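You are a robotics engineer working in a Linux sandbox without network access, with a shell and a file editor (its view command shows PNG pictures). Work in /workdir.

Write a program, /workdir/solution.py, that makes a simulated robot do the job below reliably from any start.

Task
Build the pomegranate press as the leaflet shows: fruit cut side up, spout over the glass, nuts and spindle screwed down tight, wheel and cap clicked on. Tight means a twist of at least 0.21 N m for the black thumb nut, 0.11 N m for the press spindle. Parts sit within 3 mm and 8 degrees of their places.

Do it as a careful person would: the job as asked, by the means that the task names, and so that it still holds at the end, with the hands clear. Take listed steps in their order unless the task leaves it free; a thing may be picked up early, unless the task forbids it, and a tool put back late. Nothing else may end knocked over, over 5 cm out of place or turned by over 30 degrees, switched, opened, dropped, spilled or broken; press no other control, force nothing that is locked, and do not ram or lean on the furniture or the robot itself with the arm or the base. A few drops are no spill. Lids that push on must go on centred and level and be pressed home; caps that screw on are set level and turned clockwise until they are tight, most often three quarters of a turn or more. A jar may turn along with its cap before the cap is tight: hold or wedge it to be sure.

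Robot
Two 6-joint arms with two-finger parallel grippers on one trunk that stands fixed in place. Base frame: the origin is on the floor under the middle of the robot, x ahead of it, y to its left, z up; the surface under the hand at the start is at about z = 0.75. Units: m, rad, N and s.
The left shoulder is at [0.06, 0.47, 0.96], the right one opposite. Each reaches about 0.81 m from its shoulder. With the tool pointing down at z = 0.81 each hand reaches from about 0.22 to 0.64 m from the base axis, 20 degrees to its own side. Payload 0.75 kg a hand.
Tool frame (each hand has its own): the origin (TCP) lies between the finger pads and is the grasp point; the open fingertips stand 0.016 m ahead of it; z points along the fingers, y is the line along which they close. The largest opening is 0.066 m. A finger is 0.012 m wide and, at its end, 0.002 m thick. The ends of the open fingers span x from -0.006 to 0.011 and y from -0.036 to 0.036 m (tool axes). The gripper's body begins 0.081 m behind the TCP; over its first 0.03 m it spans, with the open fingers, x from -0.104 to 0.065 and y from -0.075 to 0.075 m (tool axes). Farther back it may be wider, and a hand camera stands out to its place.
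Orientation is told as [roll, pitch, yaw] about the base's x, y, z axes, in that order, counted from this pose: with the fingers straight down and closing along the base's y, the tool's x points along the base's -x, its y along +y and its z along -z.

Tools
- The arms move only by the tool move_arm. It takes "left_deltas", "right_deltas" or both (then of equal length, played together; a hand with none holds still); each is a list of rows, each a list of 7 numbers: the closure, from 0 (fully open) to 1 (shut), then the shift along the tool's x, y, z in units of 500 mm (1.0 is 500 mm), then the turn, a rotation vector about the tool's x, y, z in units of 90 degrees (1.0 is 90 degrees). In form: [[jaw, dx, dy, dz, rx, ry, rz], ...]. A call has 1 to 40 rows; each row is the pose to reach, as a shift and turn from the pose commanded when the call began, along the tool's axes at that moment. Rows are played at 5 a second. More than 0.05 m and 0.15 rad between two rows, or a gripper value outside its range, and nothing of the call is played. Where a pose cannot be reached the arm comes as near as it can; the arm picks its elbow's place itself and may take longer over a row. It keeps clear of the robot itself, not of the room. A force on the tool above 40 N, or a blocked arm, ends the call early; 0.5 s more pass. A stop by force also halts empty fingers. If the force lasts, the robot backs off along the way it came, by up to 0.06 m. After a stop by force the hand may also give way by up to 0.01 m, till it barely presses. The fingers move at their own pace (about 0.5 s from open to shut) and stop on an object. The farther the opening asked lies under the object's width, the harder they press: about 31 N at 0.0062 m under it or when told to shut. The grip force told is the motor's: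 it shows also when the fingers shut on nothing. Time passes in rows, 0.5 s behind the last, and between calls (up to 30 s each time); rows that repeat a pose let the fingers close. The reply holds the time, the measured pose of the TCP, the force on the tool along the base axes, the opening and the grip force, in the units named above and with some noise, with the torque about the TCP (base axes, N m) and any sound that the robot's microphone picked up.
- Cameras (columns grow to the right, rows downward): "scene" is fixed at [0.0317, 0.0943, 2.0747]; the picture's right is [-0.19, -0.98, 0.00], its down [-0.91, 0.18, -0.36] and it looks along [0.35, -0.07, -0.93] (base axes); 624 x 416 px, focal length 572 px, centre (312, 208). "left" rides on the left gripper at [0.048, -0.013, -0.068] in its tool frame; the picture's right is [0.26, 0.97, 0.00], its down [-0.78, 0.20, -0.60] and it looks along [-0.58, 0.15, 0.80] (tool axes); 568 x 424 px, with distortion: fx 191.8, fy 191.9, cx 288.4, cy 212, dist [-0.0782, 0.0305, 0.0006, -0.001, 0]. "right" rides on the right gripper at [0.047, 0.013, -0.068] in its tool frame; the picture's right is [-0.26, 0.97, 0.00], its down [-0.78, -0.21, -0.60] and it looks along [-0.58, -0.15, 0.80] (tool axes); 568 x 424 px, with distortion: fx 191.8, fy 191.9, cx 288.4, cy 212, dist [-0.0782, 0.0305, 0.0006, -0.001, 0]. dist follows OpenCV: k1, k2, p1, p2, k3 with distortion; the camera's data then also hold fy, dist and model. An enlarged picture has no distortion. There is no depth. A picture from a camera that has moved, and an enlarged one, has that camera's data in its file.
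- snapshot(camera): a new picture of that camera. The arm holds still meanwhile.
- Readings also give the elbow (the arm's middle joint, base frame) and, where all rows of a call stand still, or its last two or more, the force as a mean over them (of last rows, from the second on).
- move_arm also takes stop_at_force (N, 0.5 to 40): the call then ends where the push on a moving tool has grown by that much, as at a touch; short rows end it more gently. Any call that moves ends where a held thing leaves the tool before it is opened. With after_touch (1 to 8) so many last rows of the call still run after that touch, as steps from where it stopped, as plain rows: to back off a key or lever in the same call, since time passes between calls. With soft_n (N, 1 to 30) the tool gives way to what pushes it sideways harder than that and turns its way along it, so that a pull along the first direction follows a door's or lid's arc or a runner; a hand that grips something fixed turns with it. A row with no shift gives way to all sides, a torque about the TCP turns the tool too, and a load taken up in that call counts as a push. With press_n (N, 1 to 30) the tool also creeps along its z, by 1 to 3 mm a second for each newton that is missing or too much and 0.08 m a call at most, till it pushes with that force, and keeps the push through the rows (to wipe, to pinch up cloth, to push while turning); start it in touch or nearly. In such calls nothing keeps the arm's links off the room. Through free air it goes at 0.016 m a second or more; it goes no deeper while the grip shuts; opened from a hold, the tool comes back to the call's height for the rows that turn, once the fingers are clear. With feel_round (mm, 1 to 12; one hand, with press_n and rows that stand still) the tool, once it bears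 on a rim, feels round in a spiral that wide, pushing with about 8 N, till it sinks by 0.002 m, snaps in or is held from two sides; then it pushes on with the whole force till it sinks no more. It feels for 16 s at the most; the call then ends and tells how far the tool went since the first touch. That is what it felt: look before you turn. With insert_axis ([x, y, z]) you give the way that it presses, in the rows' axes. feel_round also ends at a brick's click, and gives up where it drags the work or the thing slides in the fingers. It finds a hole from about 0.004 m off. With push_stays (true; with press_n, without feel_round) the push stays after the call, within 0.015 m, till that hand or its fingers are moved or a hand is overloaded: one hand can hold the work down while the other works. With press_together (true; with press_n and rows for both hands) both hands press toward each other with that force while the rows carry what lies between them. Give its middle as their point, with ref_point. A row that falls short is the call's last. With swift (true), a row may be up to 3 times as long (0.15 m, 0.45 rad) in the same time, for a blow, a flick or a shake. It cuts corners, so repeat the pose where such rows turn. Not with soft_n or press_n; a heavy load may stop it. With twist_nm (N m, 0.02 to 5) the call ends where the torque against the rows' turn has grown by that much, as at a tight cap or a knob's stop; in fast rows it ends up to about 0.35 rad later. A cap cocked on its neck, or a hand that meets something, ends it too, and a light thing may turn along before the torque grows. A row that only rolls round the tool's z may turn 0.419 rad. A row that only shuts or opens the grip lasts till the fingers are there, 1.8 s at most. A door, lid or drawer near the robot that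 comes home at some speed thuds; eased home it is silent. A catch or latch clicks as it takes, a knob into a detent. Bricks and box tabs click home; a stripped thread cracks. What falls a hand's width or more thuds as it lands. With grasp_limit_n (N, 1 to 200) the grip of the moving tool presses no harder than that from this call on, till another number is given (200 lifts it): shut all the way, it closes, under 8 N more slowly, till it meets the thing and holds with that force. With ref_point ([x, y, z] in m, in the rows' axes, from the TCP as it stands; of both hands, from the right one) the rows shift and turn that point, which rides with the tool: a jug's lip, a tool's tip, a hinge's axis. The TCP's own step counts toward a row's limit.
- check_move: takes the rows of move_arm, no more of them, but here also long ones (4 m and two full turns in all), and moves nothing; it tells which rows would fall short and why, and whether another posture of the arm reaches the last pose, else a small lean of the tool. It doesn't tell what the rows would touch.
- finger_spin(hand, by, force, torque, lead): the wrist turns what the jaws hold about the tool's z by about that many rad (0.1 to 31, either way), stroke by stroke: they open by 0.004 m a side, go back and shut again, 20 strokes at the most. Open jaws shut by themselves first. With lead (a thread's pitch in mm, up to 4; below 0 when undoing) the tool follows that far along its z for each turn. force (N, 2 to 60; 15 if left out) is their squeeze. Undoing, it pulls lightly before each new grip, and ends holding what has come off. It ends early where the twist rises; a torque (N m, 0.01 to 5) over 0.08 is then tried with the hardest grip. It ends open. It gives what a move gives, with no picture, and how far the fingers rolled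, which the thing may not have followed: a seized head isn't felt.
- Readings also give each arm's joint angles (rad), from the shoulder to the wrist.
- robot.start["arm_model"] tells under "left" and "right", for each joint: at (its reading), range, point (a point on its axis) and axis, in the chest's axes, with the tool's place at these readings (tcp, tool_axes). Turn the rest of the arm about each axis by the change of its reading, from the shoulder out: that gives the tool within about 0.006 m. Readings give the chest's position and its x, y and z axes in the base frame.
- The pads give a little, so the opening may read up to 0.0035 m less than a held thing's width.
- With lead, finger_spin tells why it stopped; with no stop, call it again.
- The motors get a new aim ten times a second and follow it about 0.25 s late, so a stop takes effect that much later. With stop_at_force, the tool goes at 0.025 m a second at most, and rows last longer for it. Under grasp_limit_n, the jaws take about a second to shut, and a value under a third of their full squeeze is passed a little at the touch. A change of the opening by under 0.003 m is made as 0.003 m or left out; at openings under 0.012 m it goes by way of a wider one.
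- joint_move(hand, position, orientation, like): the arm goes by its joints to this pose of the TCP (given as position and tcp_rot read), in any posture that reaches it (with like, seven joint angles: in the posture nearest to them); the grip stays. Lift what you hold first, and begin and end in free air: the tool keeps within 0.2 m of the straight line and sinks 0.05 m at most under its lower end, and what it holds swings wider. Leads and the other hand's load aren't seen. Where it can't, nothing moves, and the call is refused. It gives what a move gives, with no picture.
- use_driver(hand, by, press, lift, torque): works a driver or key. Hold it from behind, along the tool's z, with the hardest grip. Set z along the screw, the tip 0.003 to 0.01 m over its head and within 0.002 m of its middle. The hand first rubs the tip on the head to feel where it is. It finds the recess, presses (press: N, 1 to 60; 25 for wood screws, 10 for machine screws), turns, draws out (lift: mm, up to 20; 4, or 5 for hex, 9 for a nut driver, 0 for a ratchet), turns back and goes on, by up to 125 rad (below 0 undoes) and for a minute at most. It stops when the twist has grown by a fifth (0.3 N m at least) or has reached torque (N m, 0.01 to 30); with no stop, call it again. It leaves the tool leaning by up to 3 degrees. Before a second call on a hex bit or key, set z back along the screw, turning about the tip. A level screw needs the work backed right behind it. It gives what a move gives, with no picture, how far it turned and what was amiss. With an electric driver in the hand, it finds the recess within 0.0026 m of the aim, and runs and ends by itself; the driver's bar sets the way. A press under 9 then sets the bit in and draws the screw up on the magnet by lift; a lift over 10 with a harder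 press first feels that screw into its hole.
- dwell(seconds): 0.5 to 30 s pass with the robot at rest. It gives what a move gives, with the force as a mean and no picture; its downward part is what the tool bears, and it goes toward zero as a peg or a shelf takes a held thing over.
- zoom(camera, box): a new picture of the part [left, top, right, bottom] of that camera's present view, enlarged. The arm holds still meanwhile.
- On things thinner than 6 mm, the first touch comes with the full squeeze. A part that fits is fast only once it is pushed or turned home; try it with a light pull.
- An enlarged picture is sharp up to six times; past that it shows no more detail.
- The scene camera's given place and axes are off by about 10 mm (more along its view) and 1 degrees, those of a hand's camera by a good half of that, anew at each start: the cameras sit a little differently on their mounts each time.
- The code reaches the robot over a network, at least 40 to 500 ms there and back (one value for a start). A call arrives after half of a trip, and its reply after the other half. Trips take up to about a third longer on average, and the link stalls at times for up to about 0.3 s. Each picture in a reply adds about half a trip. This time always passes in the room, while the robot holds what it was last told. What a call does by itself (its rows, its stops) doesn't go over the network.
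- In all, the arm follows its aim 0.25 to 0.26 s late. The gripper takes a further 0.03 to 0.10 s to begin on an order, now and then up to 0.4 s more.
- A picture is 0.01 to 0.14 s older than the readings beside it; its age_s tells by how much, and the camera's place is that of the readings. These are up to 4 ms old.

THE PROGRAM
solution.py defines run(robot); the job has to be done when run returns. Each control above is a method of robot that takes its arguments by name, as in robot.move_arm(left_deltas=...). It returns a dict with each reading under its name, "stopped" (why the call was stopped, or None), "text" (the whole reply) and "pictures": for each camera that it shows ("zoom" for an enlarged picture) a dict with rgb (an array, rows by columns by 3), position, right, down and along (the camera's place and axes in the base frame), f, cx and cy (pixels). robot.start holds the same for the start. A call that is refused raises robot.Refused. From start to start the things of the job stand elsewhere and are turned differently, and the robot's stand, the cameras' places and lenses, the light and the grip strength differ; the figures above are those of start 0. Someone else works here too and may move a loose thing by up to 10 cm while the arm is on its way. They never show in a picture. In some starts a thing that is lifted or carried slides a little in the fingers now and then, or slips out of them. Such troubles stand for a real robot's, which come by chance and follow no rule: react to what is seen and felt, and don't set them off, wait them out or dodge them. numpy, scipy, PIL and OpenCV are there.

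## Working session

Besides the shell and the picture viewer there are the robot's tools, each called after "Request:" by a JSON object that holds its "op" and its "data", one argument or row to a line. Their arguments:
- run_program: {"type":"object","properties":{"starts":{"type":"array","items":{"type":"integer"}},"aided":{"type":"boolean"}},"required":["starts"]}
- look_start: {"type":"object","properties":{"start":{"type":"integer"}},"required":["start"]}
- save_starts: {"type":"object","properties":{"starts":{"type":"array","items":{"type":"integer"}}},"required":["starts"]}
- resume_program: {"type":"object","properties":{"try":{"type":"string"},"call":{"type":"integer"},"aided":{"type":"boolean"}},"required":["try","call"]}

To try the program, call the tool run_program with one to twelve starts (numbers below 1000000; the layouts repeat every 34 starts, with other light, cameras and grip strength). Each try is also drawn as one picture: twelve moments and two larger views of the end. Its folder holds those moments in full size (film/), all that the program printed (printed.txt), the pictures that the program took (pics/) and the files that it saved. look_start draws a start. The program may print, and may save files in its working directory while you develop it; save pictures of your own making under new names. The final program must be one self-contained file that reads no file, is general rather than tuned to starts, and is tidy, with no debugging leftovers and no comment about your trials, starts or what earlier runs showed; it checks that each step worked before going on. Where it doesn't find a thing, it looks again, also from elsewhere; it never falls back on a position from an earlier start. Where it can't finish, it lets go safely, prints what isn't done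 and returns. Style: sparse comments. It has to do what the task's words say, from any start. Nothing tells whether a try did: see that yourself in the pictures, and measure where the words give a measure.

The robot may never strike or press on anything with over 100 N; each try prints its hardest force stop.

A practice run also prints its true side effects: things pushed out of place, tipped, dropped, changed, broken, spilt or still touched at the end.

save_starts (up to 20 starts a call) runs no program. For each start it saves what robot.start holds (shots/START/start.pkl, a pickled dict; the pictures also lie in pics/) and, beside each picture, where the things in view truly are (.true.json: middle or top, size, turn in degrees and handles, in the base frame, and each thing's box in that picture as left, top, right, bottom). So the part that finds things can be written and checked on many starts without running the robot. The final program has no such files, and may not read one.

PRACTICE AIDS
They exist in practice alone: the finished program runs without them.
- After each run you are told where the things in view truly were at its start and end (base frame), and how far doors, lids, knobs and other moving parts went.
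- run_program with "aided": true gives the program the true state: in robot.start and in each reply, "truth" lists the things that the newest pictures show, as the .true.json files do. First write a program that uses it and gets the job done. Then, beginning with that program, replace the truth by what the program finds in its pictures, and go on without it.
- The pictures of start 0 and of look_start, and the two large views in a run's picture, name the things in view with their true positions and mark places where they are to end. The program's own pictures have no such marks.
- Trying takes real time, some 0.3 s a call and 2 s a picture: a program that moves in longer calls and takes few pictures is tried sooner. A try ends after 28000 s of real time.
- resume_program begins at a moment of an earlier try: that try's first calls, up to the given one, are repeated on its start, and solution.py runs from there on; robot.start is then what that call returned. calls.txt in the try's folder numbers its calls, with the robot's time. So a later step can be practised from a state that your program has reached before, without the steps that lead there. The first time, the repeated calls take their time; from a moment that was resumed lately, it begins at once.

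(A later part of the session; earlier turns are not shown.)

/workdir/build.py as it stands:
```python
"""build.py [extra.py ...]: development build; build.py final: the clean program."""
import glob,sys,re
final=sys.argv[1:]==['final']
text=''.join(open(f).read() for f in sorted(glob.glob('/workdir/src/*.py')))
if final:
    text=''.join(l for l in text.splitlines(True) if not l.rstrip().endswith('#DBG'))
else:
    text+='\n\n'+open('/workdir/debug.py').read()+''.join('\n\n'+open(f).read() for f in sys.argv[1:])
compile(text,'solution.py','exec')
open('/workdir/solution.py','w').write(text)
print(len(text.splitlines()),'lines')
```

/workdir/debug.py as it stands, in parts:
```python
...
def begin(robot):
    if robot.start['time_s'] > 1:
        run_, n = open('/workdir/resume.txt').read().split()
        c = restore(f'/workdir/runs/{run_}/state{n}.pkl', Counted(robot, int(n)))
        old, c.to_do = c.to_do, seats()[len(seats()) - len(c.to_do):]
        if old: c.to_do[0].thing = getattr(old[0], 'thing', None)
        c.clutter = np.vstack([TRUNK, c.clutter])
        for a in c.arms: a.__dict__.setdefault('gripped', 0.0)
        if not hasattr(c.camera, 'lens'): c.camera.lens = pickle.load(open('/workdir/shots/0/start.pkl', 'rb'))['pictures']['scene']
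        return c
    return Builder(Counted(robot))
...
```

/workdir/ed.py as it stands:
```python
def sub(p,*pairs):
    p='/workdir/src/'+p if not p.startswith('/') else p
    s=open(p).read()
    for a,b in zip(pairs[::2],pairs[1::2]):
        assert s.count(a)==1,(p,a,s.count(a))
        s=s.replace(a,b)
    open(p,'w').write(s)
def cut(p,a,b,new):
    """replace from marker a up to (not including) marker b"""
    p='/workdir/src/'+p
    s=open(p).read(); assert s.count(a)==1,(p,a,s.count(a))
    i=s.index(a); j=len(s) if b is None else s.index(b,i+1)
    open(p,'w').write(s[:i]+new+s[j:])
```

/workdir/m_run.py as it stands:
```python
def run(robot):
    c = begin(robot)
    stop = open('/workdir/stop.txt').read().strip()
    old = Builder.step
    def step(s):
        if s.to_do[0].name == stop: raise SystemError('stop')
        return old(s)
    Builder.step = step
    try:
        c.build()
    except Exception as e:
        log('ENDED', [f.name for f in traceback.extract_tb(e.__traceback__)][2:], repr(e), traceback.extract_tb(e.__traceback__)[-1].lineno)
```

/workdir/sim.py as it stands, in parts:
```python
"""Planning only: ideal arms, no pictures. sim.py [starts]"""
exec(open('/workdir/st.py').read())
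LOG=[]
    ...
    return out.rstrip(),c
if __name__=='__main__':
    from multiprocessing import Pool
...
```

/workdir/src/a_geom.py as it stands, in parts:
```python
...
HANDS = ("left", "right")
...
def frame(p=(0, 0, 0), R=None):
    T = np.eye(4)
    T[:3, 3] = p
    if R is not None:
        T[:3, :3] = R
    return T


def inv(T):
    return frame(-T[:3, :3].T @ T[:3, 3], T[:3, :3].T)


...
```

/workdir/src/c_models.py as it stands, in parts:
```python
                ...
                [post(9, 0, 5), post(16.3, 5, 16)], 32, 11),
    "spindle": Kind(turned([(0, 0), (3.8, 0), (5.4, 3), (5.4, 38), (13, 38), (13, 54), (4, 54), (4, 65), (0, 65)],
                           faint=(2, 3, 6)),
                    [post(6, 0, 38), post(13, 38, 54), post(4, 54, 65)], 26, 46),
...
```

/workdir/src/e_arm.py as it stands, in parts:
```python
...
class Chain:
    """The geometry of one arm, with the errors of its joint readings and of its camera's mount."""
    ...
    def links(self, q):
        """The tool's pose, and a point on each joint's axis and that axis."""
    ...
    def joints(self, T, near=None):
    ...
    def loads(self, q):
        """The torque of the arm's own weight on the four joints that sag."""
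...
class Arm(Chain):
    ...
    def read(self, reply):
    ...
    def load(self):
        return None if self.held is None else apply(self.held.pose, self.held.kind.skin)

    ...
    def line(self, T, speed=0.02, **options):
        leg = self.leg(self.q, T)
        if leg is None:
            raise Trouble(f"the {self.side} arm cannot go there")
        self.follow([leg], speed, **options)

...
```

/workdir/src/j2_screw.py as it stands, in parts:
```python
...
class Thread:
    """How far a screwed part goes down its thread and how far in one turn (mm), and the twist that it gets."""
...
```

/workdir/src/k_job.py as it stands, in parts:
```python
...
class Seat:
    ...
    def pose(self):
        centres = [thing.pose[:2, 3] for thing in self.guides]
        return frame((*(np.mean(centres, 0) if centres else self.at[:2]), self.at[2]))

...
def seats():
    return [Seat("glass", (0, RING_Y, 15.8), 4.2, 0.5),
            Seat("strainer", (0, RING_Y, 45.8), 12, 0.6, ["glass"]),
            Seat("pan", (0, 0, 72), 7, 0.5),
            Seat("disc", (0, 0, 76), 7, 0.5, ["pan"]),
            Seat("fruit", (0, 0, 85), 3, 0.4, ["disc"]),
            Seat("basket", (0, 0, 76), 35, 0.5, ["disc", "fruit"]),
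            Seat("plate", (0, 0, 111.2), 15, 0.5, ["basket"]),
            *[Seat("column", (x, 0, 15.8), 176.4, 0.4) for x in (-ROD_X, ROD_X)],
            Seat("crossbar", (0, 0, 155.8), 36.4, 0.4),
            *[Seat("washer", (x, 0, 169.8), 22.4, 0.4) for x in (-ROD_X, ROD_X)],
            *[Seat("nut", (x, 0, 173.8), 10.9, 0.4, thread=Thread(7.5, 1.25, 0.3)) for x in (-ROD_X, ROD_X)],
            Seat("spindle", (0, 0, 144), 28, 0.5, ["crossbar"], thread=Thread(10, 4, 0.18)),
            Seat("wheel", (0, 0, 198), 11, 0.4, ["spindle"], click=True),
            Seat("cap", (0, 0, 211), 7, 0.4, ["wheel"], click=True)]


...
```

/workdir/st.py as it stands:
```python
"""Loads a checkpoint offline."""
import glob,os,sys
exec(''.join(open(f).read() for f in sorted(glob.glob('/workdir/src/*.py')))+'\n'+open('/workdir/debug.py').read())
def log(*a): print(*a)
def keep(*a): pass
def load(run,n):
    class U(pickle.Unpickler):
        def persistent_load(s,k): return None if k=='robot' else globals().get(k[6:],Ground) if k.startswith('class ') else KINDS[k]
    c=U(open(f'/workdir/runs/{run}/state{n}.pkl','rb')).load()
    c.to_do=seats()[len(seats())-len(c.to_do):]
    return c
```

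View /workdir/v/m.png

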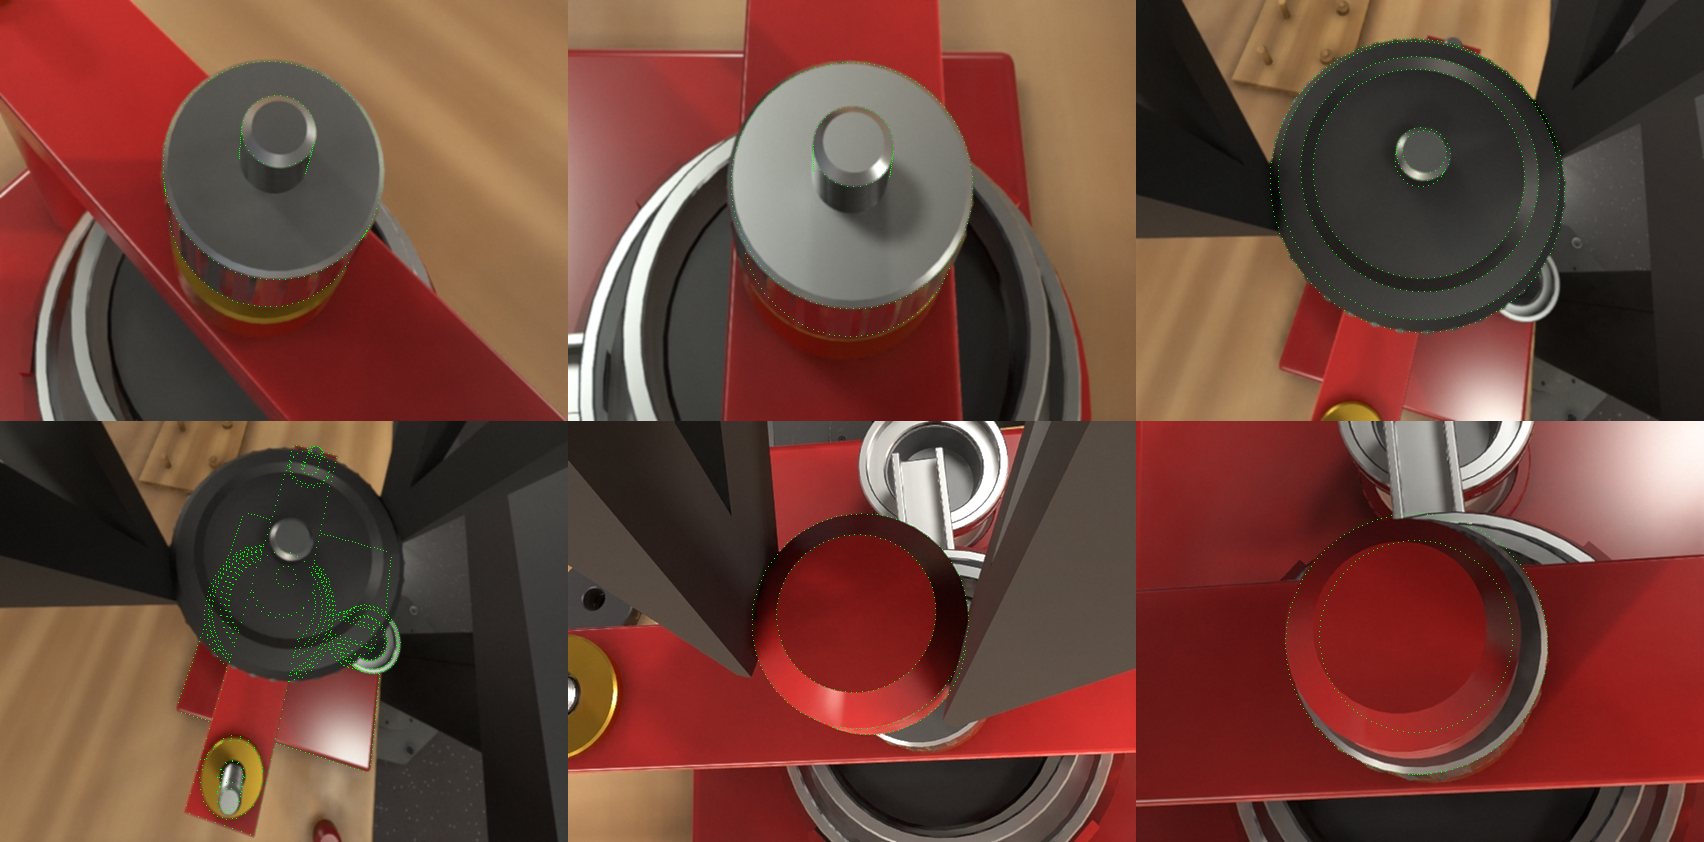

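```bash
cd /workdir; grep -v '\[k' runs/030_start0/log.txt | grep -B14 -A12 'settle 2 \[ 0.8  1.3  7.6' | cut -c1-110; cat > fr.py <<'E'
import pickle,numpy as np,sys
np.set_printoptions(precision=1,suppress=True,linewidth=200)
def recs(run):
    f=open(f'/workdir/runs/{run}/moves.pkl','rb'); out=[]
    try:
        while 1: out.append(pickle.load(f))
    except EOFError: return out
E
python - <<'E'
from fr import *
R=recs('030_start0')
for i,r in enumerate(R[38:62]):
    if r[3] is None: continue
    print(i,r[0][0],'dcmd',(r[3]-r[1]-r[2])*1e3,'dq',(r[4]-r[1])*1e3,r[5],str(r[7])[:12])
E
```

```text
    right [370.8 -23.1 952.2] w 24.7 F [-2.4 -2.3  0.5] 
  twist 0.18 turned 0.60 z 202.2 0.06 
    [(' spindle', [0.373, -0.02, 0.927], -41.0, 0)]
    right [371.  -23.5 953.3] w 37.6 F [-5.4 -7.9 -2.7] 
    right [371.4 -23.4 953.1] w 37.6 F [-5.  -9.4 -1.4] 
    right [371.3 -23.2 953.5] w 25.1 F [-0.3 -0.4 -0.3] 
    right [370.1 -22.7 953.1] w 25.1 F [-3.4 -4.2 -0.1] stopped in row 12 (right hand): the torque grew by the
  twist 0.1 turned 2.90 z 203.1 -0.08 stopped in row 12 (right hand): the torque grew by the amount asked; t
    [(' spindle', [0.373, -0.019, 0.926], 166.0, 0)]
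    right [370.1 -22.6 953.1] w 38.0 F [2.2 1.9 1.4] 
    right [370.3 -22.8 954.3] w 38.0 F [-3.3 -4.6 -1.2] 
    right [370.6 -23.4 948.2] w 38.0 F [-5.1 -7.6 -0.3] 
    right [372.5 -22.3 948.9] w 38.0 F [4.  6.1 2.5] 
    right [370.6 -24.  943.2] w 38.0 F [ 8.4 13.   0.8] 
settle 2 [ 0.8  1.3  7.6  0.7 -0.5 -0.1]
    right [370.7 -24.  943.5] w 25.5 F [ 8.  12.6  0.6] 
    right [370.7 -25.5 943.2] w 25.1 F [2.  3.8 0. ] stopped in row 9 (right hand): the torque grew by the amo
  twist 0.18 turned 0.17 z 193.2 0.0 stopped in row 9 (right hand): the torque grew by the amount asked; th
    [(' spindle', [0.373, -0.021, 0.926], 160.0, 0)]
    right [370.7 -25.5 943.2] w 38.0 F [2.1 2.8 0.9] 
    right [370.9 -25.6 943.2] w 38.0 F [ 0.9  1.2 -0.3] 
    right [372.3 -23.4 950.9] w 38.0 F [-2.8 -4.5  0.6] 
    right [371.4 -22.6 947.9] w 38.0 F [7.3 9.4 1.4] 
    right [371.1 -22.5 947.7] w 38.0 F [ 4.5  5.8 -0.5] 
settle 2 [ 0.4 -0.2  3.   0.4 -0.3  0.3]
    right [370.9 -22.6 947.8] w 25.5 F [4.7 7.2 0.9] 
    right [370.1 -23.4 950.4] w 25.1 F [ 2.   3.1 -1.2] stopped in row 8 (right hand): the torque grew by the 
0 r dcmd [    0.    -0.     0.    -0.    -0. -1200.] dq [   -0.6     0.3    -4.9     0.4     5.1 -1197.2] False None
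1 r dcmd [-4.9 14.5  6.5  4.  -5.  -0.9] dq [ -0.9   4.8  11.9  -0.6 -10.3  -1.8] True None
2 r dcmd [ -1.3   2.9 -19.2   1.9   9.9  -0.8] dq [ -2.3   9.9 -20.2   1.9   9.2  -3.5] True None
3 r dcmd [  2.1 -20.5  14.9   0.8  -5.9   2.3] dq [ 0.3 -0.6 20.   1.7 -7.4  0.2] True None
4 r dcmd [  0.  -0.   0.   0.  -0. 600.] dq [ -1.7   1.1  -1.3   0.4   7.4 166.3] False stopped in r
5 r dcmd [   0.    -0.     0.    -0.    -0.  -164.3] dq [  -0.4    0.8   -1.5   -0.1    1.3 -159.5] False None
6 r dcmd [  3.8  12.7 -37.1   0.   18.9   8.3] dq [  0.6   2.6 -30.4  -1.1  16.6  -2.5] True None
7 r dcmd [  1.7 -25.2  23.8   1.  -14.1   3.5] dq [  1.4  -0.3  10.6   2.1 -10.5   1.6] True None
8 r dcmd [-0.2 -5.6  0.8 -1.4  0.5  1.6] dq [ 0.8  1.1 -1.4 -0.8  1.8  8.8] True None
9 r dcmd [  0.  -0.   0.   0.  -0. 600.] dq [  1.3  -9.5   8.7  -2.4  -2.5 154.5] False stopped in r
10 r dcmd [   0.    22.1 -132.3   -0.2  115.7   -2. ] dq [  -0.8   12.4 -128.7    2.1  115.7   -0.5] True None
11 r dcmd [   0.    34.3 -150.9   -0.2  115.8   -1. ] dq [  -0.7   33.  -149.3    0.8  114.2   -5.1] True None
12 r dcmd [ -300.  -1104.1  1405.8     5.4  -296.2   981.3] dq [ -301.8 -1096.1  1403.1    12.4  -303.2   974.7] True None
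13 r dcmd [-1699.4  -263.7    66.1     1.5   203.7  -298.7] dq [-1735.6  -260.8    75.7    14.3   214.5  -329. ] True None
14 r dcmd [1581.5  891.4   81.   180.8 -819.4  813.6] dq [1571.   890.7   68.7  167.  -813.3  813.5] True None
15 r dcmd [ 44.3  18.8  -2.4  13.7 -23.6  17.5] dq [ 42.4  20.7   1.   14.9 -25.8  17.9] True None
16 r dcmd [  3.9  37.5  20.5  10.3 -53.8 -16.2] dq [  6.6  39.5  11.7   4.  -46.1  -8.3] True None
17 r dcmd [-3.2  5.7 -8.2  4.1 -9.1 -5.1] dq [ -0.8   4.3   1.2   9.1 -11.7 -12.1] True None
18 r dcmd [-2.3 -0.8  5.6 -0.7 -8.7  0.1] dq [ -0.4   0.7   0.3  -0.2 -13.3   5.2] True None
19 r dcmd [-1.4 -7.   8.7  0.9 -6.1 -3.4] dq [-1.8  0.6  8.   0.6 -5.2 -5.3] True None
20 r dcmd [  1.   50.9 -12.8  10.6 -32.4 -11.2] dq [  0.3  42.1  -4.6  11.9 -25.9 -16.5] True None
21 r dcmd [ -1.6 -14.7  -4.   -3.7   3.1   4.2] dq [ 0.1 -0.3 -3.7 -5.5 -2.8 12.5] True None
22 r dcmd [-0.  -7.  16.   0.8  0.1 -3.2] dq [-0.5 -0.7  9.2  0.3 -2.6 -2.7] True None
23 r dcmd [  1.6  -5.1 -15.9  -1.9   5.7  -0.1] dq [ -0.1  -4.4 -10.1  -0.8   7.    0.5] True None
```

```bash
cd /workdir; python - <<'E'
exec(open('/workdir/ed.py').read())
sub('k_job.py','Thread(10, 4, 0.18)','Thread(10.2, 1.7, 0.18)','0.4, ["spindle"], click','0.4, ["crossbar"], click','0.4, ["wheel"], click','0.4, ["crossbar"], click',
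'''        centres = [thing.pose[:2, 3] for thing in self.guides]
        return frame((*(np.mean(centres, 0) if centres else self.at[:2]), self.at[2]))''',
'''        centres = [thing.pose[:2, 3] for thing in self.guides] * 2 + [self.at[:2]]
        return frame((*np.mean(centres, 0), self.at[2]))''')
sub('c_models.py','(13, 38), (13, 54), (4, 54), (4, 65), (0, 65)],\n                           faint=(2, 3, 6)','(12.3, 38), (13, 38.7), (13, 53.3), (12.3, 54),\n                            (4, 54), (4, 64), (3, 65), (0, 65)], faint=(2, 3, 4, 8)')
E
echo nut > stop.txt; python build.py m_run.py
```

```text
2272 lines
```

Request:
{"op": "run_program", "data": {
  "starts": [1,2,3,4,5,6,7,8,9,10,11,12]
}}

```text
start 1: the program ran to its end; ended at 1009 s after 669 calls; force stops 0; side effects: none; picture: runs/031_start1/film.png
truly, at the start (base frame, m): red press base middle [0.594, -0.047, 0.846], turned -96.0 degrees; small juice glass middle [0.409, -0.005, 0.771], turned -175.0 degrees; small steel strainer middle [0.323, -0.051, 0.761], turned 116.0 degrees; steel juice pan middle [0.481, 0.162, 0.76], turned -103.0 degrees; white drain disc middle [0.329, 0.133, 0.754], turned 20.0 degrees; pomegranate half middle [0.341, 0.302, 0.763], turned 5.0 degrees; perforated press basket middle [0.54, 0.294, 0.775], turned 107.0 degrees; black press plate middle [0.445, 0.279, 0.765], turned -13.0 degrees; red crossbar middle [0.398, -0.2, 0.763], turned 62.0 degrees; press column middle [0.562, -0.208, 0.83], turned -95.0 degrees; brass washer middle [0.507, -0.219, 0.77], turned -95.0 degrees; press column middle [0.557, -0.263, 0.83], turned -95.0 degrees; brass washer middle [0.503, -0.279, 0.77], turned -95.0 degrees; black thumb nut middle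 [0.415, -0.327, 0.758], turned -44.0 degrees; black thumb nut middle [0.403, -0.074, 0.758], turned 54.0 degrees; press spindle middle [0.502, -0.39, 0.764], turned -65.0 degrees
truly, at the end (base frame, m): red press base middle [0.347, -0.038, 0.846], turned -90.0 degrees; small juice glass middle [0.292, -0.039, 0.787], turned 156.0 degrees; small steel strainer middle [0.293, -0.037, 0.806], turned 160.0 degrees; steel juice pan middle [0.358, -0.038, 0.832], turned -90.0 degrees; white drain disc middle [0.375, -0.037, 0.83], turned 18.0 degrees; pomegranate half middle [0.374, -0.035, 0.848], turned 50.0 degrees; perforated press basket middle [0.375, -0.036, 0.851], turned 103.0 degrees; black press plate middle [0.375, -0.035, 0.877], turned 6.0 degrees; red crossbar middle [0.647, -0.322, 0.763], turned 89.0 degrees; press column middle [0.562, -0.208, 0.83], turned -95.0 degrees; brass washer middle [0.507, -0.219, 0.77], turned -95.0 degrees; press column middle [0.557, -0.263, 0.83], turned -95.0 degrees; brass washer middle [0.503, -0.279, 0.77], turned -95.0 degrees; black thumb nut middle [0.415, -0.327, 0.758], turned -44.0 degrees; black thumb nut middle [0.432, -0.193, 0.758], turned 54.0 degrees; press spindle middle [0.502, -0.39, 0.764], turned -65.0 degrees

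start 2: the program ran to its end; ended at 154 s after 130 calls; force stops 0; side effects: none; picture: runs/031_start2/film.png
truly, at the start (base frame, m): red press base middle [0.474, 0.009, 0.846], turned -89.0 degrees; small juice glass middle [0.629, 0.06, 0.771], turned -80.0 degrees; small steel strainer middle [0.315, -0.006, 0.761], turned -46.0 degrees; steel juice pan middle [0.587, 0.171, 0.76], turned -93.0 degrees; white drain disc middle [0.334, 0.177, 0.754], turned -70.0 degrees; pomegranate half middle [0.399, 0.275, 0.763], turned 23.0 degrees; perforated press basket middle [0.747, 0.257, 0.775], turned -112.0 degrees; black press plate middle [0.582, 0.326, 0.765], turned 13.0 degrees; red crossbar middle [0.406, -0.219, 0.763], turned -90.0 degrees; press column middle [0.519, -0.131, 0.83], turned -86.0 degrees; brass washer middle [0.467, -0.15, 0.77], turned -86.0 degrees; press column middle [0.522, -0.186, 0.83], turned -86.0 degrees; brass washer middle [0.471, -0.21, 0.77], turned -86.0 degrees; black thumb nut middle [0.621, -0.197, 0.758], turned 131.0 degrees; black thumb nut middle [0.348, -0.159, 0.758], turned -53.0 degrees; press spindle middle [0.594, -0.067, 0.761], turned -51.0 degrees
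truly, at the end (base frame, m): red press base middle [0.474, 0.009, 0.846], turned -89.0 degrees; small juice glass middle [0.629, 0.06, 0.771], turned -80.0 degrees; small steel strainer middle [0.295, -0.12, 0.761], turned -46.0 degrees; steel juice pan middle [0.587, 0.171, 0.76], turned -93.0 degrees; white drain disc middle [0.334, 0.177, 0.754], turned -70.0 degrees; pomegranate half middle [0.399, 0.275, 0.763], turned 23.0 degrees; perforated press basket middle [0.747, 0.257, 0.775], turned -112.0 degrees; black press plate middle [0.582, 0.326, 0.765], turned 13.0 degrees; red crossbar middle [0.406, -0.219, 0.763], turned -90.0 degrees; press column middle [0.519, -0.131, 0.83], turned -86.0 degrees; brass washer middle [0.467, -0.15, 0.77], turned -86.0 degrees; press column middle [0.522, -0.186, 0.83], turned -86.0 degrees; brass washer middle [0.471, -0.21, 0.77], turned -86.0 degrees; black thumb nut middle [0.621, -0.197, 0.758], turned 131.0 degrees; black thumb nut middle [0.348, -0.159, 0.758], turned -53.0 degrees; press spindle middle [0.594, -0.067, 0.761], turned -51.0 degrees

start 3: the program ran to its end; ended at 848 s after 536 calls; force stops 0; side effects: fp column2 is still touched; picture: runs/031_start3/film.png
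truly, at the start (base frame, m): red press base middle [0.502, 0.0, 0.846], turned -90.0 degrees; small juice glass middle [0.312, 0.089, 0.771], turned 97.0 degrees; small steel strainer middle [0.635, -0.08, 0.761], turned 31.0 degrees; steel juice pan middle [0.555, 0.176, 0.76], turned -110.0 degrees; white drain disc middle [0.42, 0.324, 0.754], turned -21.0 degrees; pomegranate half middle [0.398, 0.192, 0.763], turned -39.0 degrees; perforated press basket middle [0.646, 0.354, 0.775], turned -69.0 degrees; black press plate middle [0.538, 0.314, 0.765], turned 165.0 degrees; red crossbar middle [0.41, -0.235, 0.763], turned -90.0 degrees; press column middle [0.517, -0.179, 0.83], turned -88.0 degrees; brass washer middle [0.465, -0.196, 0.77], turned -88.0 degrees; press column middle [0.519, -0.234, 0.83], turned -88.0 degrees; brass washer middle [0.467, -0.256, 0.77], turned -88.0 degrees; black thumb nut middle [0.627, -0.216, 0.758], turned 79.0 degrees; black thumb nut middle [0.324, -0.175, 0.758], turned 170.0 degrees; press spindle middle [0.364, -0.102, 0.762], turned -28.0 degrees
truly, at the end (base frame, m): red press base middle [0.35, 0.037, 0.846], turned -87.0 degrees; small juice glass middle [0.297, 0.033, 0.787], turned 102.0 degrees; small steel strainer middle [0.296, 0.034, 0.806], turned 5.0 degrees; steel juice pan middle [0.361, 0.038, 0.832], turned -88.0 degrees; white drain disc middle [0.379, 0.038, 0.83], turned -17.0 degrees; pomegranate half middle [0.379, 0.038, 0.848], turned -23.0 degrees; perforated press basket middle [0.378, 0.038, 0.851], turned -67.0 degrees; black press plate middle [0.378, 0.037, 0.877], turned 169.0 degrees; red crossbar middle [0.41, -0.235, 0.763], turned -90.0 degrees; press column middle [0.517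, -0.18, 0.83], turned -88.0 degrees; brass washer middle [0.464, -0.197, 0.77], turned -88.0 degrees; press column middle [0.376, 0.111, 1.02], turned -131.0 degrees; brass washer middle [0.466, -0.257, 0.77], turned -88.0 degrees; black thumb nut middle [0.627, -0.216, 0.758], turned 79.0 degrees; black thumb nut middle [0.324, -0.175, 0.758], turned 170.0 degrees; press spindle middle [0.3, -0.116, 0.761], turned 46.0 degrees

start 4: the program ran to its end; ended at 1131 s after 723 calls; force stops 0; side effects: none; picture: runs/031_start4/film.png
truly, at the start (base frame, m): red press base middle [0.479, -0.013, 0.846], turned -93.0 degrees; small juice glass middle [0.309, 0.183, 0.771], turned -28.0 degrees; small steel strainer middle [0.322, 0.01, 0.761], turned 88.0 degrees; steel juice pan middle [0.59, 0.162, 0.76], turned -95.0 degrees; white drain disc middle [0.448, 0.35, 0.754], turned -121.0 degrees; pomegranate half middle [0.332, 0.29, 0.763], turned 89.0 degrees; perforated press basket middle [0.467, 0.23, 0.775], turned -179.0 degrees; black press plate middle [0.655, 0.338, 0.765], turned -13.0 degrees; red crossbar middle [0.415, -0.224, 0.763], turned -88.0 degrees; press column middle [0.545, -0.16, 0.83], turned -90.0 degrees; brass washer middle [0.492, -0.175, 0.77], turned -90.0 degrees; press column middle [0.545, -0.215, 0.83], turned -90.0 degrees; brass washer middle [0.492, -0.235, 0.77], turned -90.0 degrees; black thumb nut middle [0.386, 0.124, 0.758], turned 27.0 degrees; black thumb nut middle [0.621, -0.121, 0.758], turned -128.0 degrees; press spindle middle [0.428, -0.349, 0.762], turned 20.0 degrees
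truly, at the end (base frame, m): red press base middle [0.343, -0.028, 0.846], turned -91.0 degrees; small juice glass middle [0.289, -0.028, 0.787], turned -76.0 degrees; small steel strainer middle [0.289, -0.028, 0.806], turned 161.0 degrees; steel juice pan middle [0.354, -0.028, 0.832], turned -93.0 degrees; white drain disc middle [0.372, -0.03, 0.83], turned -122.0 degrees; pomegranate half middle [0.373, -0.03, 0.848], turned 117.0 degrees; perforated press basket middle [0.373, -0.031, 0.851], turned -177.0 degrees; black press plate middle [0.373, -0.033, 0.877], turned 0.0 degrees; red crossbar middle [0.371, -0.029, 0.919], turned -91.0 degrees; press column middle [0.371, -0.1, 0.836], turned -92.0 degrees; brass washer middle [0.372, 0.043, 0.922], turned -69.0 degrees; brass washer middle [0.37, -0.101, 0.922], turned -91.0 degrees; black thumb nut middle [0.386, 0.124, 0.758], turned 27.0 degrees; black thumb nut middle [0.621, -0.121, 0.758], turned -128.0 degrees; press spindle middle [0.428, -0.349, 0.762], turned 20.0 degrees; black hand wheel middle [0.332, -0.205, 0.76], turned 24.0 degrees

start 5: the program ran to its end; ended at 675 s after 482 calls; force stops 0; side effects: fp fruit is still touched; picture: runs/031_start5/film.png
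truly, at the start (base frame, m): red press base middle [0.502, 0.0, 0.846], turned -90.0 degrees; small juice glass middle [0.333, 0.073, 0.771], turned 55.0 degrees; small steel strainer middle [0.319, -0.082, 0.761], turned 161.0 degrees; steel juice pan middle [0.501, 0.223, 0.76], turned -86.0 degrees; white drain disc middle [0.323, 0.194, 0.754], turned 124.0 degrees; pomegranate half middle [0.349, 0.366, 0.763], turned 98.0 degrees; perforated press basket middle [0.605, 0.336, 0.775], turned 30.0 degrees; black press plate middle [0.444, 0.357, 0.765], turned -3.0 degrees; red crossbar middle [0.451, -0.206, 0.763], turned -112.0 degrees; press column middle [0.644, -0.173, 0.83], turned -105.0 degrees; brass washer middle [0.589, -0.174, 0.77], turned -105.0 degrees; press column middle [0.63, -0.227, 0.83], turned -105.0 degrees; brass washer middle [0.574, -0.232, 0.77], turned -105.0 degrees; black thumb nut middle [0.639, 0.068, 0.758], turned 88.0 degrees; black thumb nut middle [0.335, -0.28, 0.758], turned -128.0 degrees; press spindle middle [0.644, -0.076, 0.762], turned 82.0 degrees
truly, at the end (base frame, m): red press base middle [0.345, -0.033, 0.846], turned -92.0 degrees; small juice glass middle [0.291, -0.031, 0.787], turned 81.0 degrees; small steel strainer middle [0.29, -0.03, 0.806], turned 130.0 degrees; steel juice pan middle [0.356, -0.034, 0.832], turned -93.0 degrees; white drain disc middle [0.373, -0.036, 0.83], turned 136.0 degrees; pomegranate half middle [0.377, -0.029, 0.98], turned 124.0 degrees; perforated press basket middle [0.605, 0.336, 0.775], turned 30.0 degrees; black press plate middle [0.444, 0.357, 0.765], turned -3.0 degrees; red crossbar middle [0.493, -0.236, 0.763], turned -119.0 degrees; press column middle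 [0.644, -0.173, 0.83], turned -105.0 degrees; brass washer middle [0.589, -0.174, 0.77], turned -105.0 degrees; press column middle [0.63, -0.227, 0.83], turned -105.0 degrees; brass washer middle [0.574, -0.232, 0.77], turned -105.0 degrees; black thumb nut middle [0.639, 0.068, 0.758], turned 88.0 degrees; black thumb nut middle [0.335, -0.28, 0.758], turned -128.0 degrees; press spindle middle [0.644, -0.076, 0.762], turned 82.0 degrees

start 6: the program ran to its end; ended at 933 s after 653 calls; force stops 0; side effects: fp column2 is still touched; picture: runs/031_start6/film.png
truly, at the start (base frame, m): red press base middle [0.561, 0.12, 0.846], turned -98.0 degrees; small juice glass middle [0.374, 0.184, 0.771], turned -16.0 degrees; small steel strainer middle [0.331, 0.003, 0.761], turned -77.0 degrees; steel juice pan middle [0.504, 0.331, 0.76], turned -18.0 degrees; white drain disc middle [0.335, 0.284, 0.754], turned -156.0 degrees; pomegranate half middle [0.35, 0.379, 0.763], turned 79.0 degrees; perforated press basket middle [0.48, 0.462, 0.775], turned -104.0 degrees; black press plate middle [0.373, 0.469, 0.765], turned 30.0 degrees; red crossbar middle [0.41, -0.135, 0.763], turned -90.0 degrees; press column middle [0.533, -0.076, 0.83], turned -96.0 degrees; brass washer middle [0.479, -0.086, 0.77], turned -96.0 degrees; press column middle [0.528, -0.131, 0.83], turned -96.0 degrees; brass washer middle [0.473, -0.146, 0.77], turned -96.0 degrees; black thumb nut middle [0.412, 0.086, 0.758], turned 10.0 degrees; black thumb nut middle [0.426, -0.001, 0.758], turned -128.0 degrees; press spindle middle [0.639, -0.085, 0.762], turned -41.0 degrees
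truly, at the end (base frame, m): red press base middle [0.351, 0.136, 0.846], turned -85.0 degrees; small juice glass middle [0.297, 0.131, 0.787], turned -27.0 degrees; small steel strainer middle [0.297, 0.131, 0.806], turned -26.0 degrees; steel juice pan middle [0.362, 0.138, 0.832], turned -85.0 degrees; white drain disc middle [0.379, 0.14, 0.83], turned 179.0 degrees; pomegranate half middle [0.38, 0.14, 0.848], turned 70.0 degrees; perforated press basket middle [0.379, 0.14, 0.851], turned -93.0 degrees; black press plate middle [0.379, 0.14, 0.877], turned 36.0 degrees; red crossbar middle [0.41, -0.135, 0.763], turned -90.0 degrees; press column middle [0.373, 0.21, 0.836], turned -31.0 degrees; brass washer middle [0.477, -0.086, 0.77], turned -95.0 degrees; press column middle [0.387, 0.068, 1.019], turned -100.0 degrees; brass washer middle [0.471, -0.146, 0.77], turned -95.0 degrees; black thumb nut middle [0.298, -0.064, 0.758], turned 9.0 degrees; black thumb nut middle [0.426, -0.001, 0.758], turned -128.0 degrees; press spindle middle [0.639, -0.085, 0.762], turned -41.0 degrees

start 7: the program ran to its end; ended at 932 s after 580 calls; force stops 0; side effects: none; picture: runs/031_start7/film.png
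truly, at the start (base frame, m): red press base middle [0.52, -0.002, 0.846], turned -100.0 degrees; small juice glass middle [0.301, 0.086, 0.771], turned -47.0 degrees; small steel strainer middle [0.323, 0.193, 0.761], turned 118.0 degrees; steel juice pan middle [0.567, 0.191, 0.76], turned -84.0 degrees; white drain disc middle [0.475, 0.332, 0.754], turned 150.0 degrees; pomegranate half middle [0.431, 0.174, 0.763], turned 177.0 degrees; perforated press basket middle [0.631, 0.346, 0.775], turned -38.0 degrees; black press plate middle [0.33, 0.294, 0.765], turned -58.0 degrees; red crossbar middle [0.437, -0.22, 0.763], turned -74.0 degrees; press column middle [0.593, -0.172, 0.83], turned -75.0 degrees; brass washer middle [0.545, -0.2, 0.77], turned -75.0 degrees; press column middle [0.607, -0.225, 0.83], turned -75.0 degrees; brass washer middle [0.561, -0.258, 0.77], turned -75.0 degrees; black thumb nut middle [0.33, -0.038, 0.758], turned 44.0 degrees; black thumb nut middle [0.322, -0.218, 0.758], turned -102.0 degrees; press spindle middle [0.683, -0.321, 0.766], turned -14.0 degrees
truly, at the end (base frame, m): red press base middle [0.345, 0.034, 0.846], turned -88.0 degrees; small juice glass middle [0.291, 0.031, 0.787], turned -29.0 degrees; small steel strainer middle [0.292, 0.03, 0.806], turned 126.0 degrees; steel juice pan middle [0.357, 0.032, 0.832], turned -82.0 degrees; pomegranate half middle [0.375, 0.034, 0.848], turned -180.0 degrees; perforated press basket middle [0.374, 0.033, 0.851], turned -41.0 degrees; black press plate middle [0.374, 0.031, 0.877], turned -56.0 degrees; red crossbar middle [0.437, -0.22, 0.763], turned -74.0 degrees; press column middle [0.593, -0.172, 0.83], turned -75.0 degrees; brass washer middle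 [0.545, -0.2, 0.77], turned -75.0 degrees; press column middle [0.607, -0.225, 0.83], turned -75.0 degrees; brass washer middle [0.561, -0.258, 0.77], turned -75.0 degrees; black thumb nut middle [0.364, -0.107, 0.758], turned 44.0 degrees; black thumb nut middle [0.322, -0.218, 0.758], turned -102.0 degrees; press spindle middle [0.683, -0.321, 0.766], turned -14.0 degrees; black hand wheel middle [0.325, -0.32, 0.76], turned -152.0 degrees

start 8: the program ran to its end; ended at 954 s after 616 calls; force stops 0; side effects: fp column2 is still touched; picture: runs/031_start8/film.png
truly, at the start (base frame, m): red press base middle [0.547, 0.078, 0.846], turned -104.0 degrees; small juice glass middle [0.358, 0.161, 0.771], turned -18.0 degrees; small steel strainer middle [0.358, 0.08, 0.761], turned -69.0 degrees; steel juice pan middle [0.619, 0.339, 0.76], turned 166.0 degrees; white drain disc middle [0.435, 0.269, 0.754], turned 137.0 degrees; pomegranate half middle [0.312, 0.309, 0.763], turned -83.0 degrees; perforated press basket middle [0.466, 0.392, 0.775], turned 135.0 degrees; black press plate middle [0.323, 0.402, 0.765], turned 74.0 degrees; red crossbar middle [0.41, -0.185, 0.763], turned -90.0 degrees; press column middle [0.549, -0.109, 0.83], turned -88.0 degrees; brass washer middle [0.496, -0.126, 0.77], turned -88.0 degrees; press column middle [0.551, -0.164, 0.83], turned -88.0 degrees; brass washer middle [0.498, -0.186, 0.77], turned -88.0 degrees; black thumb nut middle [0.314, -0.046, 0.758], turned 178.0 degrees; black thumb nut middle [0.33, -0.137, 0.758], turned 149.0 degrees; press spindle middle [0.481, -0.228, 0.766], turned -177.0 degrees
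truly, at the end (base frame, m): red press base middle [0.341, 0.041, 0.846], turned -92.0 degrees; small juice glass middle [0.286, 0.043, 0.787], turned -50.0 degrees; small steel strainer middle [0.287, 0.042, 0.806], turned -128.0 degrees; steel juice pan middle [0.353, 0.04, 0.832], turned -92.0 degrees; white drain disc middle [0.371, 0.039, 0.83], turned 138.0 degrees; pomegranate half middle [0.371, 0.04, 0.848], turned -83.0 degrees; perforated press basket middle [0.371, 0.039, 0.851], turned 141.0 degrees; black press plate middle [0.371, 0.038, 0.877], turned 72.0 degrees; red crossbar middle [0.41, -0.185, 0.763], turned -90.0 degrees; press column middle [0.547, -0.11, 0.83], turned -88.0 degrees; brass washer middle [0.495, -0.127, 0.77], turned -88.0 degrees; press column middle [0.373, 0.115, 1.026], turned -135.0 degrees; brass washer middle [0.497, -0.187, 0.77], turned -88.0 degrees; black thumb nut middle [0.341, -0.086, 0.758], turned 178.0 degrees; black thumb nut middle [0.33, -0.137, 0.758], turned 149.0 degrees; press spindle middle [0.478, -0.229, 0.767], turned -175.0 degrees

start 9: the program ran to its end; ended at 731 s after 405 calls; force stops 0; side effects: none; picture: runs/031_start9/film.png
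truly, at the start (base frame, m): red press base middle [0.497, -0.014, 0.846], turned -90.0 degrees; small juice glass middle [0.305, 0.084, 0.771], turned -95.0 degrees; small steel strainer middle [0.346, 0.003, 0.761], turned -139.0 degrees; steel juice pan middle [0.585, 0.214, 0.76], turned -90.0 degrees; white drain disc middle [0.456, 0.2, 0.754], turned -108.0 degrees; pomegranate half middle [0.326, 0.256, 0.763], turned -41.0 degrees; perforated press basket middle [0.658, 0.085, 0.775], turned 173.0 degrees; black press plate middle [0.537, 0.332, 0.765], turned -69.0 degrees; red crossbar middle [0.426, -0.246, 0.763], turned -90.0 degrees; press column middle [0.534, -0.168, 0.83], turned -88.0 degrees; brass washer middle [0.482, -0.185, 0.77], turned -88.0 degrees; press column middle [0.536, -0.223, 0.83], turned -88.0 degrees; brass washer middle [0.484, -0.245, 0.77], turned -88.0 degrees; black thumb nut middle [0.336, -0.16, 0.758], turned -39.0 degrees; black thumb nut middle [0.616, -0.175, 0.758], turned 169.0 degrees; press spindle middle [0.51, -0.357, 0.762], turned 176.0 degrees
truly, at the end (base frame, m): red press base middle [0.343, 0.035, 0.846], turned -86.0 degrees; small juice glass middle [0.289, 0.031, 0.787], turned -89.0 degrees; small steel strainer middle [0.288, 0.032, 0.806], turned -119.0 degrees; steel juice pan middle [0.354, 0.034, 0.832], turned -81.0 degrees; white drain disc middle [0.371, 0.037, 0.83], turned -104.0 degrees; pomegranate half middle [0.374, 0.038, 0.848], turned -36.0 degrees; perforated press basket middle [0.658, 0.085, 0.775], turned 173.0 degrees; black press plate middle [0.537, 0.332, 0.765], turned -69.0 degrees; red crossbar middle [0.426, -0.246, 0.763], turned -90.0 degrees; press column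 middle [0.534, -0.168, 0.83], turned -88.0 degrees; brass washer middle [0.482, -0.185, 0.77], turned -88.0 degrees; press column middle [0.536, -0.223, 0.83], turned -88.0 degrees; brass washer middle [0.484, -0.245, 0.77], turned -88.0 degrees; black thumb nut middle [0.336, -0.16, 0.758], turned -39.0 degrees; black thumb nut middle [0.616, -0.175, 0.758], turned 169.0 degrees; press spindle middle [0.51, -0.357, 0.762], turned 176.0 degrees

start 10: the program ran to its end; ended at 538 s after 371 calls; force stops 0; side effects: fp base is still touched; fp fruit is still touched; picture: runs/031_start10/film.png
truly, at the start (base frame, m): red press base middle [0.511, -0.009, 0.846], turned -97.0 degrees; small juice glass middle [0.347, 0.37, 0.771], turned -102.0 degrees; small steel strainer middle [0.484, 0.267, 0.761], turned -33.0 degrees; steel juice pan middle [0.519, 0.165, 0.76], turned -91.0 degrees; white drain disc middle [0.348, 0.16, 0.754], turned -122.0 degrees; pomegranate half middle [0.308, 0.284, 0.763], turned -92.0 degrees; perforated press basket middle [0.637, 0.349, 0.775], turned 64.0 degrees; black press plate middle [0.447, 0.363, 0.765], turned -46.0 degrees; red crossbar middle [0.41, -0.244, 0.763], turned -82.0 degrees; press column middle [0.536, -0.169, 0.83], turned -84.0 degrees; brass washer middle [0.485, -0.189, 0.77], turned -84.0 degrees; press column middle [0.542, -0.223, 0.83], turned -84.0 degrees; brass washer middle [0.491, -0.249, 0.77], turned -84.0 degrees; black thumb nut middle [0.314, -0.193, 0.758], turned -105.0 degrees; black thumb nut middle [0.614, -0.165, 0.758], turned 177.0 degrees; press spindle middle [0.514, -0.35, 0.765], turned -8.0 degrees
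truly, at the end (base frame, m): red press base middle [0.353, -0.04, 0.846], turned -94.0 degrees; small juice glass middle [0.299, -0.036, 0.787], turned -107.0 degrees; small steel strainer middle [0.299, -0.037, 0.806], turned -36.0 degrees; steel juice pan middle [0.366, -0.04, 0.832], turned -96.0 degrees; white drain disc middle [0.383, -0.043, 0.83], turned -128.0 degrees; pomegranate half middle [0.386, -0.042, 0.857], turned -34.0 degrees; perforated press basket middle [0.637, 0.349, 0.775], turned 64.0 degrees; black press plate middle [0.447, 0.363, 0.765], turned -46.0 degrees; red crossbar middle [0.41, -0.244, 0.763], turned -82.0 degrees; press column middle [0.536, -0.169, 0.83], turned -84.0 degrees; brass washer middle [0.485, -0.189, 0.77], turned -84.0 degrees; press column middle [0.542, -0.223, 0.83], turned -84.0 degrees; brass washer middle [0.491, -0.249, 0.77], turned -84.0 degrees; black thumb nut middle [0.314, -0.193, 0.758], turned -105.0 degrees; black thumb nut middle [0.614, -0.165, 0.758], turned 177.0 degrees; press spindle middle [0.514, -0.35, 0.765], turned -8.0 degrees

start 11: the program ran to its end; ended at 1043 s after 619 calls; force stops 0; side effects: fp column2 is still touched; picture: runs/031_start11/film.png
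truly, at the start (base frame, m): red press base middle [0.514, -0.007, 0.846], turned -87.0 degrees; small juice glass middle [0.432, 0.23, 0.771], turned -12.0 degrees; small steel strainer middle [0.357, 0.12, 0.761], turned 138.0 degrees; steel juice pan middle [0.594, 0.222, 0.76], turned -52.0 degrees; white drain disc middle [0.346, 0.368, 0.754], turned 115.0 degrees; pomegranate half middle [0.308, 0.27, 0.763], turned -84.0 degrees; perforated press basket middle [0.607, 0.361, 0.775], turned 27.0 degrees; black press plate middle [0.433, 0.349, 0.765], turned -10.0 degrees; red crossbar middle [0.402, -0.25, 0.763], turned -92.0 degrees; press column middle [0.541, -0.164, 0.83], turned -85.0 degrees; brass washer middle [0.49, -0.184, 0.77], turned -85.0 degrees; press column middle [0.546, -0.219, 0.83], turned -85.0 degrees; brass washer middle [0.495, -0.244, 0.77], turned -85.0 degrees; black thumb nut middle [0.624, -0.151, 0.758], turned -161.0 degrees; black thumb nut middle [0.309, -0.21, 0.758], turned 7.0 degrees; press spindle middle [0.385, 0.025, 0.762], turned -75.0 degrees
truly, at the end (base frame, m): red press base middle [0.339, -0.031, 0.846], turned -91.0 degrees; small juice glass middle [0.284, -0.031, 0.787], turned -27.0 degrees; small steel strainer middle [0.285, -0.031, 0.806], turned 108.0 degrees; steel juice pan middle [0.351, -0.031, 0.832], turned -91.0 degrees; white drain disc middle [0.369, -0.032, 0.83], turned 115.0 degrees; pomegranate half middle [0.368, -0.03, 0.848], turned -35.0 degrees; perforated press basket middle [0.37, -0.032, 0.851], turned 33.0 degrees; black press plate middle [0.37, -0.032, 0.877], turned -10.0 degrees; red crossbar middle [0.402, -0.25, 0.763], turned -92.0 degrees; press column middle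 [0.541, -0.164, 0.83], turned -85.0 degrees; brass washer middle [0.49, -0.184, 0.77], turned -85.0 degrees; press column middle [0.37, 0.038, 1.021], turned -130.0 degrees; brass washer middle [0.495, -0.244, 0.77], turned -85.0 degrees; black thumb nut middle [0.624, -0.151, 0.758], turned -161.0 degrees; black thumb nut middle [0.309, -0.21, 0.758], turned 7.0 degrees; press spindle middle [0.414, 0.142, 0.761], turned -135.0 degrees

start 12: the program ran to its end; ended at 551 s after 345 calls; force stops 0; side effects: none; picture: runs/031_start12/film.png
truly, at the start (base frame, m): red press base middle [0.523, 0.142, 0.846], turned -88.0 degrees; small juice glass middle [0.297, 0.441, 0.771], turned 28.0 degrees; small steel strainer middle [0.348, 0.209, 0.761], turned -71.0 degrees; steel juice pan middle [0.527, 0.338, 0.76], turned -63.0 degrees; white drain disc middle [0.382, 0.298, 0.754], turned -105.0 degrees; pomegranate half middle [0.43, 0.522, 0.763], turned 81.0 degrees; perforated press basket middle [0.526, 0.471, 0.775], turned 161.0 degrees; black press plate middle [0.4, 0.436, 0.765], turned 178.0 degrees; red crossbar middle [0.367, -0.073, 0.763], turned -91.0 degrees; press column middle [0.491, -0.004, 0.83], turned -91.0 degrees; brass washer middle [0.437, -0.019, 0.77], turned -91.0 degrees; press column middle [0.49, -0.059, 0.83], turned -91.0 degrees; brass washer middle [0.436, -0.079, 0.77], turned -91.0 degrees; black thumb nut middle [0.323, 0.091, 0.758], turned -10.0 degrees; black thumb nut middle [0.581, -0.133, 0.758], turned 125.0 degrees; press spindle middle [0.439, -0.125, 0.771], turned 43.0 degrees
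truly, at the end (base frame, m): red press base middle [0.38, 0.13, 0.846], turned -83.0 degrees; small juice glass middle [0.325, 0.123, 0.787], turned 34.0 degrees; small steel strainer middle [0.326, 0.124, 0.806], turned -84.0 degrees; steel juice pan middle [0.392, 0.132, 0.832], turned -83.0 degrees; white drain disc middle [0.409, 0.133, 0.83], turned -114.0 degrees; pomegranate half middle [0.412, 0.135, 0.848], turned 73.0 degrees; perforated press basket middle [0.526, 0.471, 0.775], turned 161.0 degrees; black press plate middle [0.4, 0.436, 0.765], turned 178.0 degrees; red crossbar middle [0.367, -0.073, 0.763], turned -91.0 degrees; press column middle [0.491, -0.004, 0.83], turned -91.0 degrees; brass washer middle [0.437, -0.019, 0.77], turned -91.0 degrees; press column middle [0.49, -0.06, 0.83], turned -92.0 degrees; brass washer middle [0.436, -0.079, 0.77], turned -91.0 degrees; black thumb nut middle [0.293, -0.021, 0.758], turned -10.0 degrees; black thumb nut middle [0.581, -0.133, 0.758], turned 125.0 degrees; press spindle middle [0.441, -0.127, 0.771], turned -1.0 degrees
```

```bash
cd /workdir; for d in runs/031_*; do echo "== $d $(tail -1 $d/calls.txt)"; grep -E 'TROUBLE|ENDED' $d/log.txt | cut -c1-220; grep checkpoint $d/log.txt | tail -1; done
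```

```text
== runs/031_start1 669 1008.8 s zoom
TROUBLE the plate does not sit right
TROUBLE the plate is not to be seen
TROUBLE the plate is not to be seen
ENDED ['step', 'step', 'install', 'plan'] Missing('the plate is not to be seen') 2143
=== checkpoint 660 cpu 100 next plate
== runs/031_start10 371 537.6 s move_arm
TROUBLE the fruit does not go into its place
ENDED ['let_go'] Trouble('holding') 1868
=== checkpoint 295 cpu 51 next fruit
== runs/031_start11 619 1042.4 s move_arm
TROUBLE the column does not go into its place
ENDED ['let_go'] Trouble('holding') 1868
=== checkpoint 547 cpu 93 next column
== runs/031_start12 345 550.8 s zoom
TROUBLE the cap is not where it was
TROUBLE the fruit does not sit right
TROUBLE the fruit is not to be seen
ENDED ['step', 'step', 'install', 'plan'] Missing('the fruit is not to be seen') 2143
=== checkpoint 338 cpu 79 next fruit
== runs/031_start2 130 154.3 s zoom
TROUBLE there is no place to put the spindle aside
TROUBLE there is no place to put the spindle aside
TROUBLE there is no place to put the spindle aside
ENDED ['step', 'step', 'bring_base_nearer', 'put_aside'] Trouble('there is no place to put the spindle aside') 1930
=== checkpoint 121 cpu 29 next glass
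== runs/031_start3 536 847.8 s move_arm
TROUBLE the column does not go into its place
ENDED ['let_go'] Trouble('holding') 1868
=== checkpoint 465 cpu 76 next column
== runs/031_start4 723 1130.7 s zoom
ENDED ['step'] SystemError('stop') 2266
=== checkpoint 723 cpu 99 next nut
== runs/031_start5 482 675.2 s move_arm
TROUBLE the left arm has fallen short of its way
ENDED ['let_go'] Trouble('holding') 1868
=== checkpoint 457 cpu 80 next fruit
== runs/031_start6 653 933.0 s move_arm
TROUBLE the column does not go into its place
ENDED ['let_go'] Trouble('holding') 1868
=== checkpoint 578 cpu 89 next column
== runs/031_start7 580 931.7 s zoom
TROUBLE the plate does not sit right
TROUBLE the plate is not to be seen
TROUBLE the plate is not to be seen
ENDED ['step', 'step', 'install', 'plan'] Missing('the plate is not to be seen') 2143
=== checkpoint 568 cpu 73 next plate
== runs/031_start8 616 954.3 s move_arm
TROUBLE the column does not go into its place
ENDED ['let_go'] Trouble('holding') 1868
=== checkpoint 535 cpu 101 next column
== runs/031_start9 405 730.6 s zoom
TROUBLE the fruit does not sit right
TROUBLE the fruit is not to be seen
TROUBLE the fruit is not to be seen
ENDED ['step', 'step', 'install', 'plan'] Missing('the fruit is not to be seen') 2143
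=== checkpoint 401 cpu 78 next fruit
```

```bash
cd /workdir; export OMP_NUM_THREADS=1 OPENBLAS_NUM_THREADS=1; cat > fr2.py <<'E'
exec(open('/workdir/st.py').read())
from fr import recs
start=pickle.load(open('/workdir/shots/0/start.pkl','rb'))
CH={s:Chain(s,start) for s in HANDS}
def chain(run,side):
    ch=CH[side]; cmd=None; out=[]
    for s,q0,lag0,aim,q,free,held,stopped in recs(run):
        if s!=side: continue
        if cmd is None: cmd=q0.copy()
        c0=cmd
        if aim is None or stopped: cmd=q.copy(); ok=False
        else:
            T=ch.links(cmd)[0]@inv(ch.links(q0+lag0)[0])@ch.links(aim)[0]
            cmd=ch.joints(T,aim); ok=True
            if cmd is None or np.abs(cmd-q).max()>0.15: cmd=q.copy(); ok=False
        out.append(dict(q0=q0,c0=c0,q=q,c=cmd,free=free,held=held,ok=ok,load=ch.loads(q)))
    return out
if __name__=='__main__':
    D={(n,s):chain(f'031_start{n}',s) for n in range(1,13) for s in HANDS}
    pickle.dump(D,open('fr.pkl','wb'))
    W,H=300,240
    rows=[]
    for key in [(4,'left'),(4,'right'),(8,'left'),(8,'right')]:
        row=[]
        for j in range(6):
            im=np.full((H,W,3),255,np.uint8); cv2.line(im,(0,H//2),(W,H//2),(200,200,200))
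            for v in (-20,-10,10,20): cv2.line(im,(0,H//2-v*3),(W,H//2-v*3),(235,235,235))
            d=[r for r in D[key]]
            for i,r in enumerate(d):
                if not r['ok'] or not r['free']: continue
                dq=r['q'][j]-r['q0'][j]
                col=(0,0,255) if dq>.003 else (255,0,0) if dq<-.003 else (0,160,0)
                cv2.circle(im,(int(i/len(d)*W),int(H//2-(r['c'][j]-r['q'][j])*3e3)),2,col,-1)
            cv2.putText(im,f'{key} j{j}',(2,12),0,.4,(0,0,0)); row.append(im)
        rows.append(np.hstack(row))
    cv2.imwrite('v/m.png',np.vstack(rows))
E
python fr2.py
```

```text
(no output)
```

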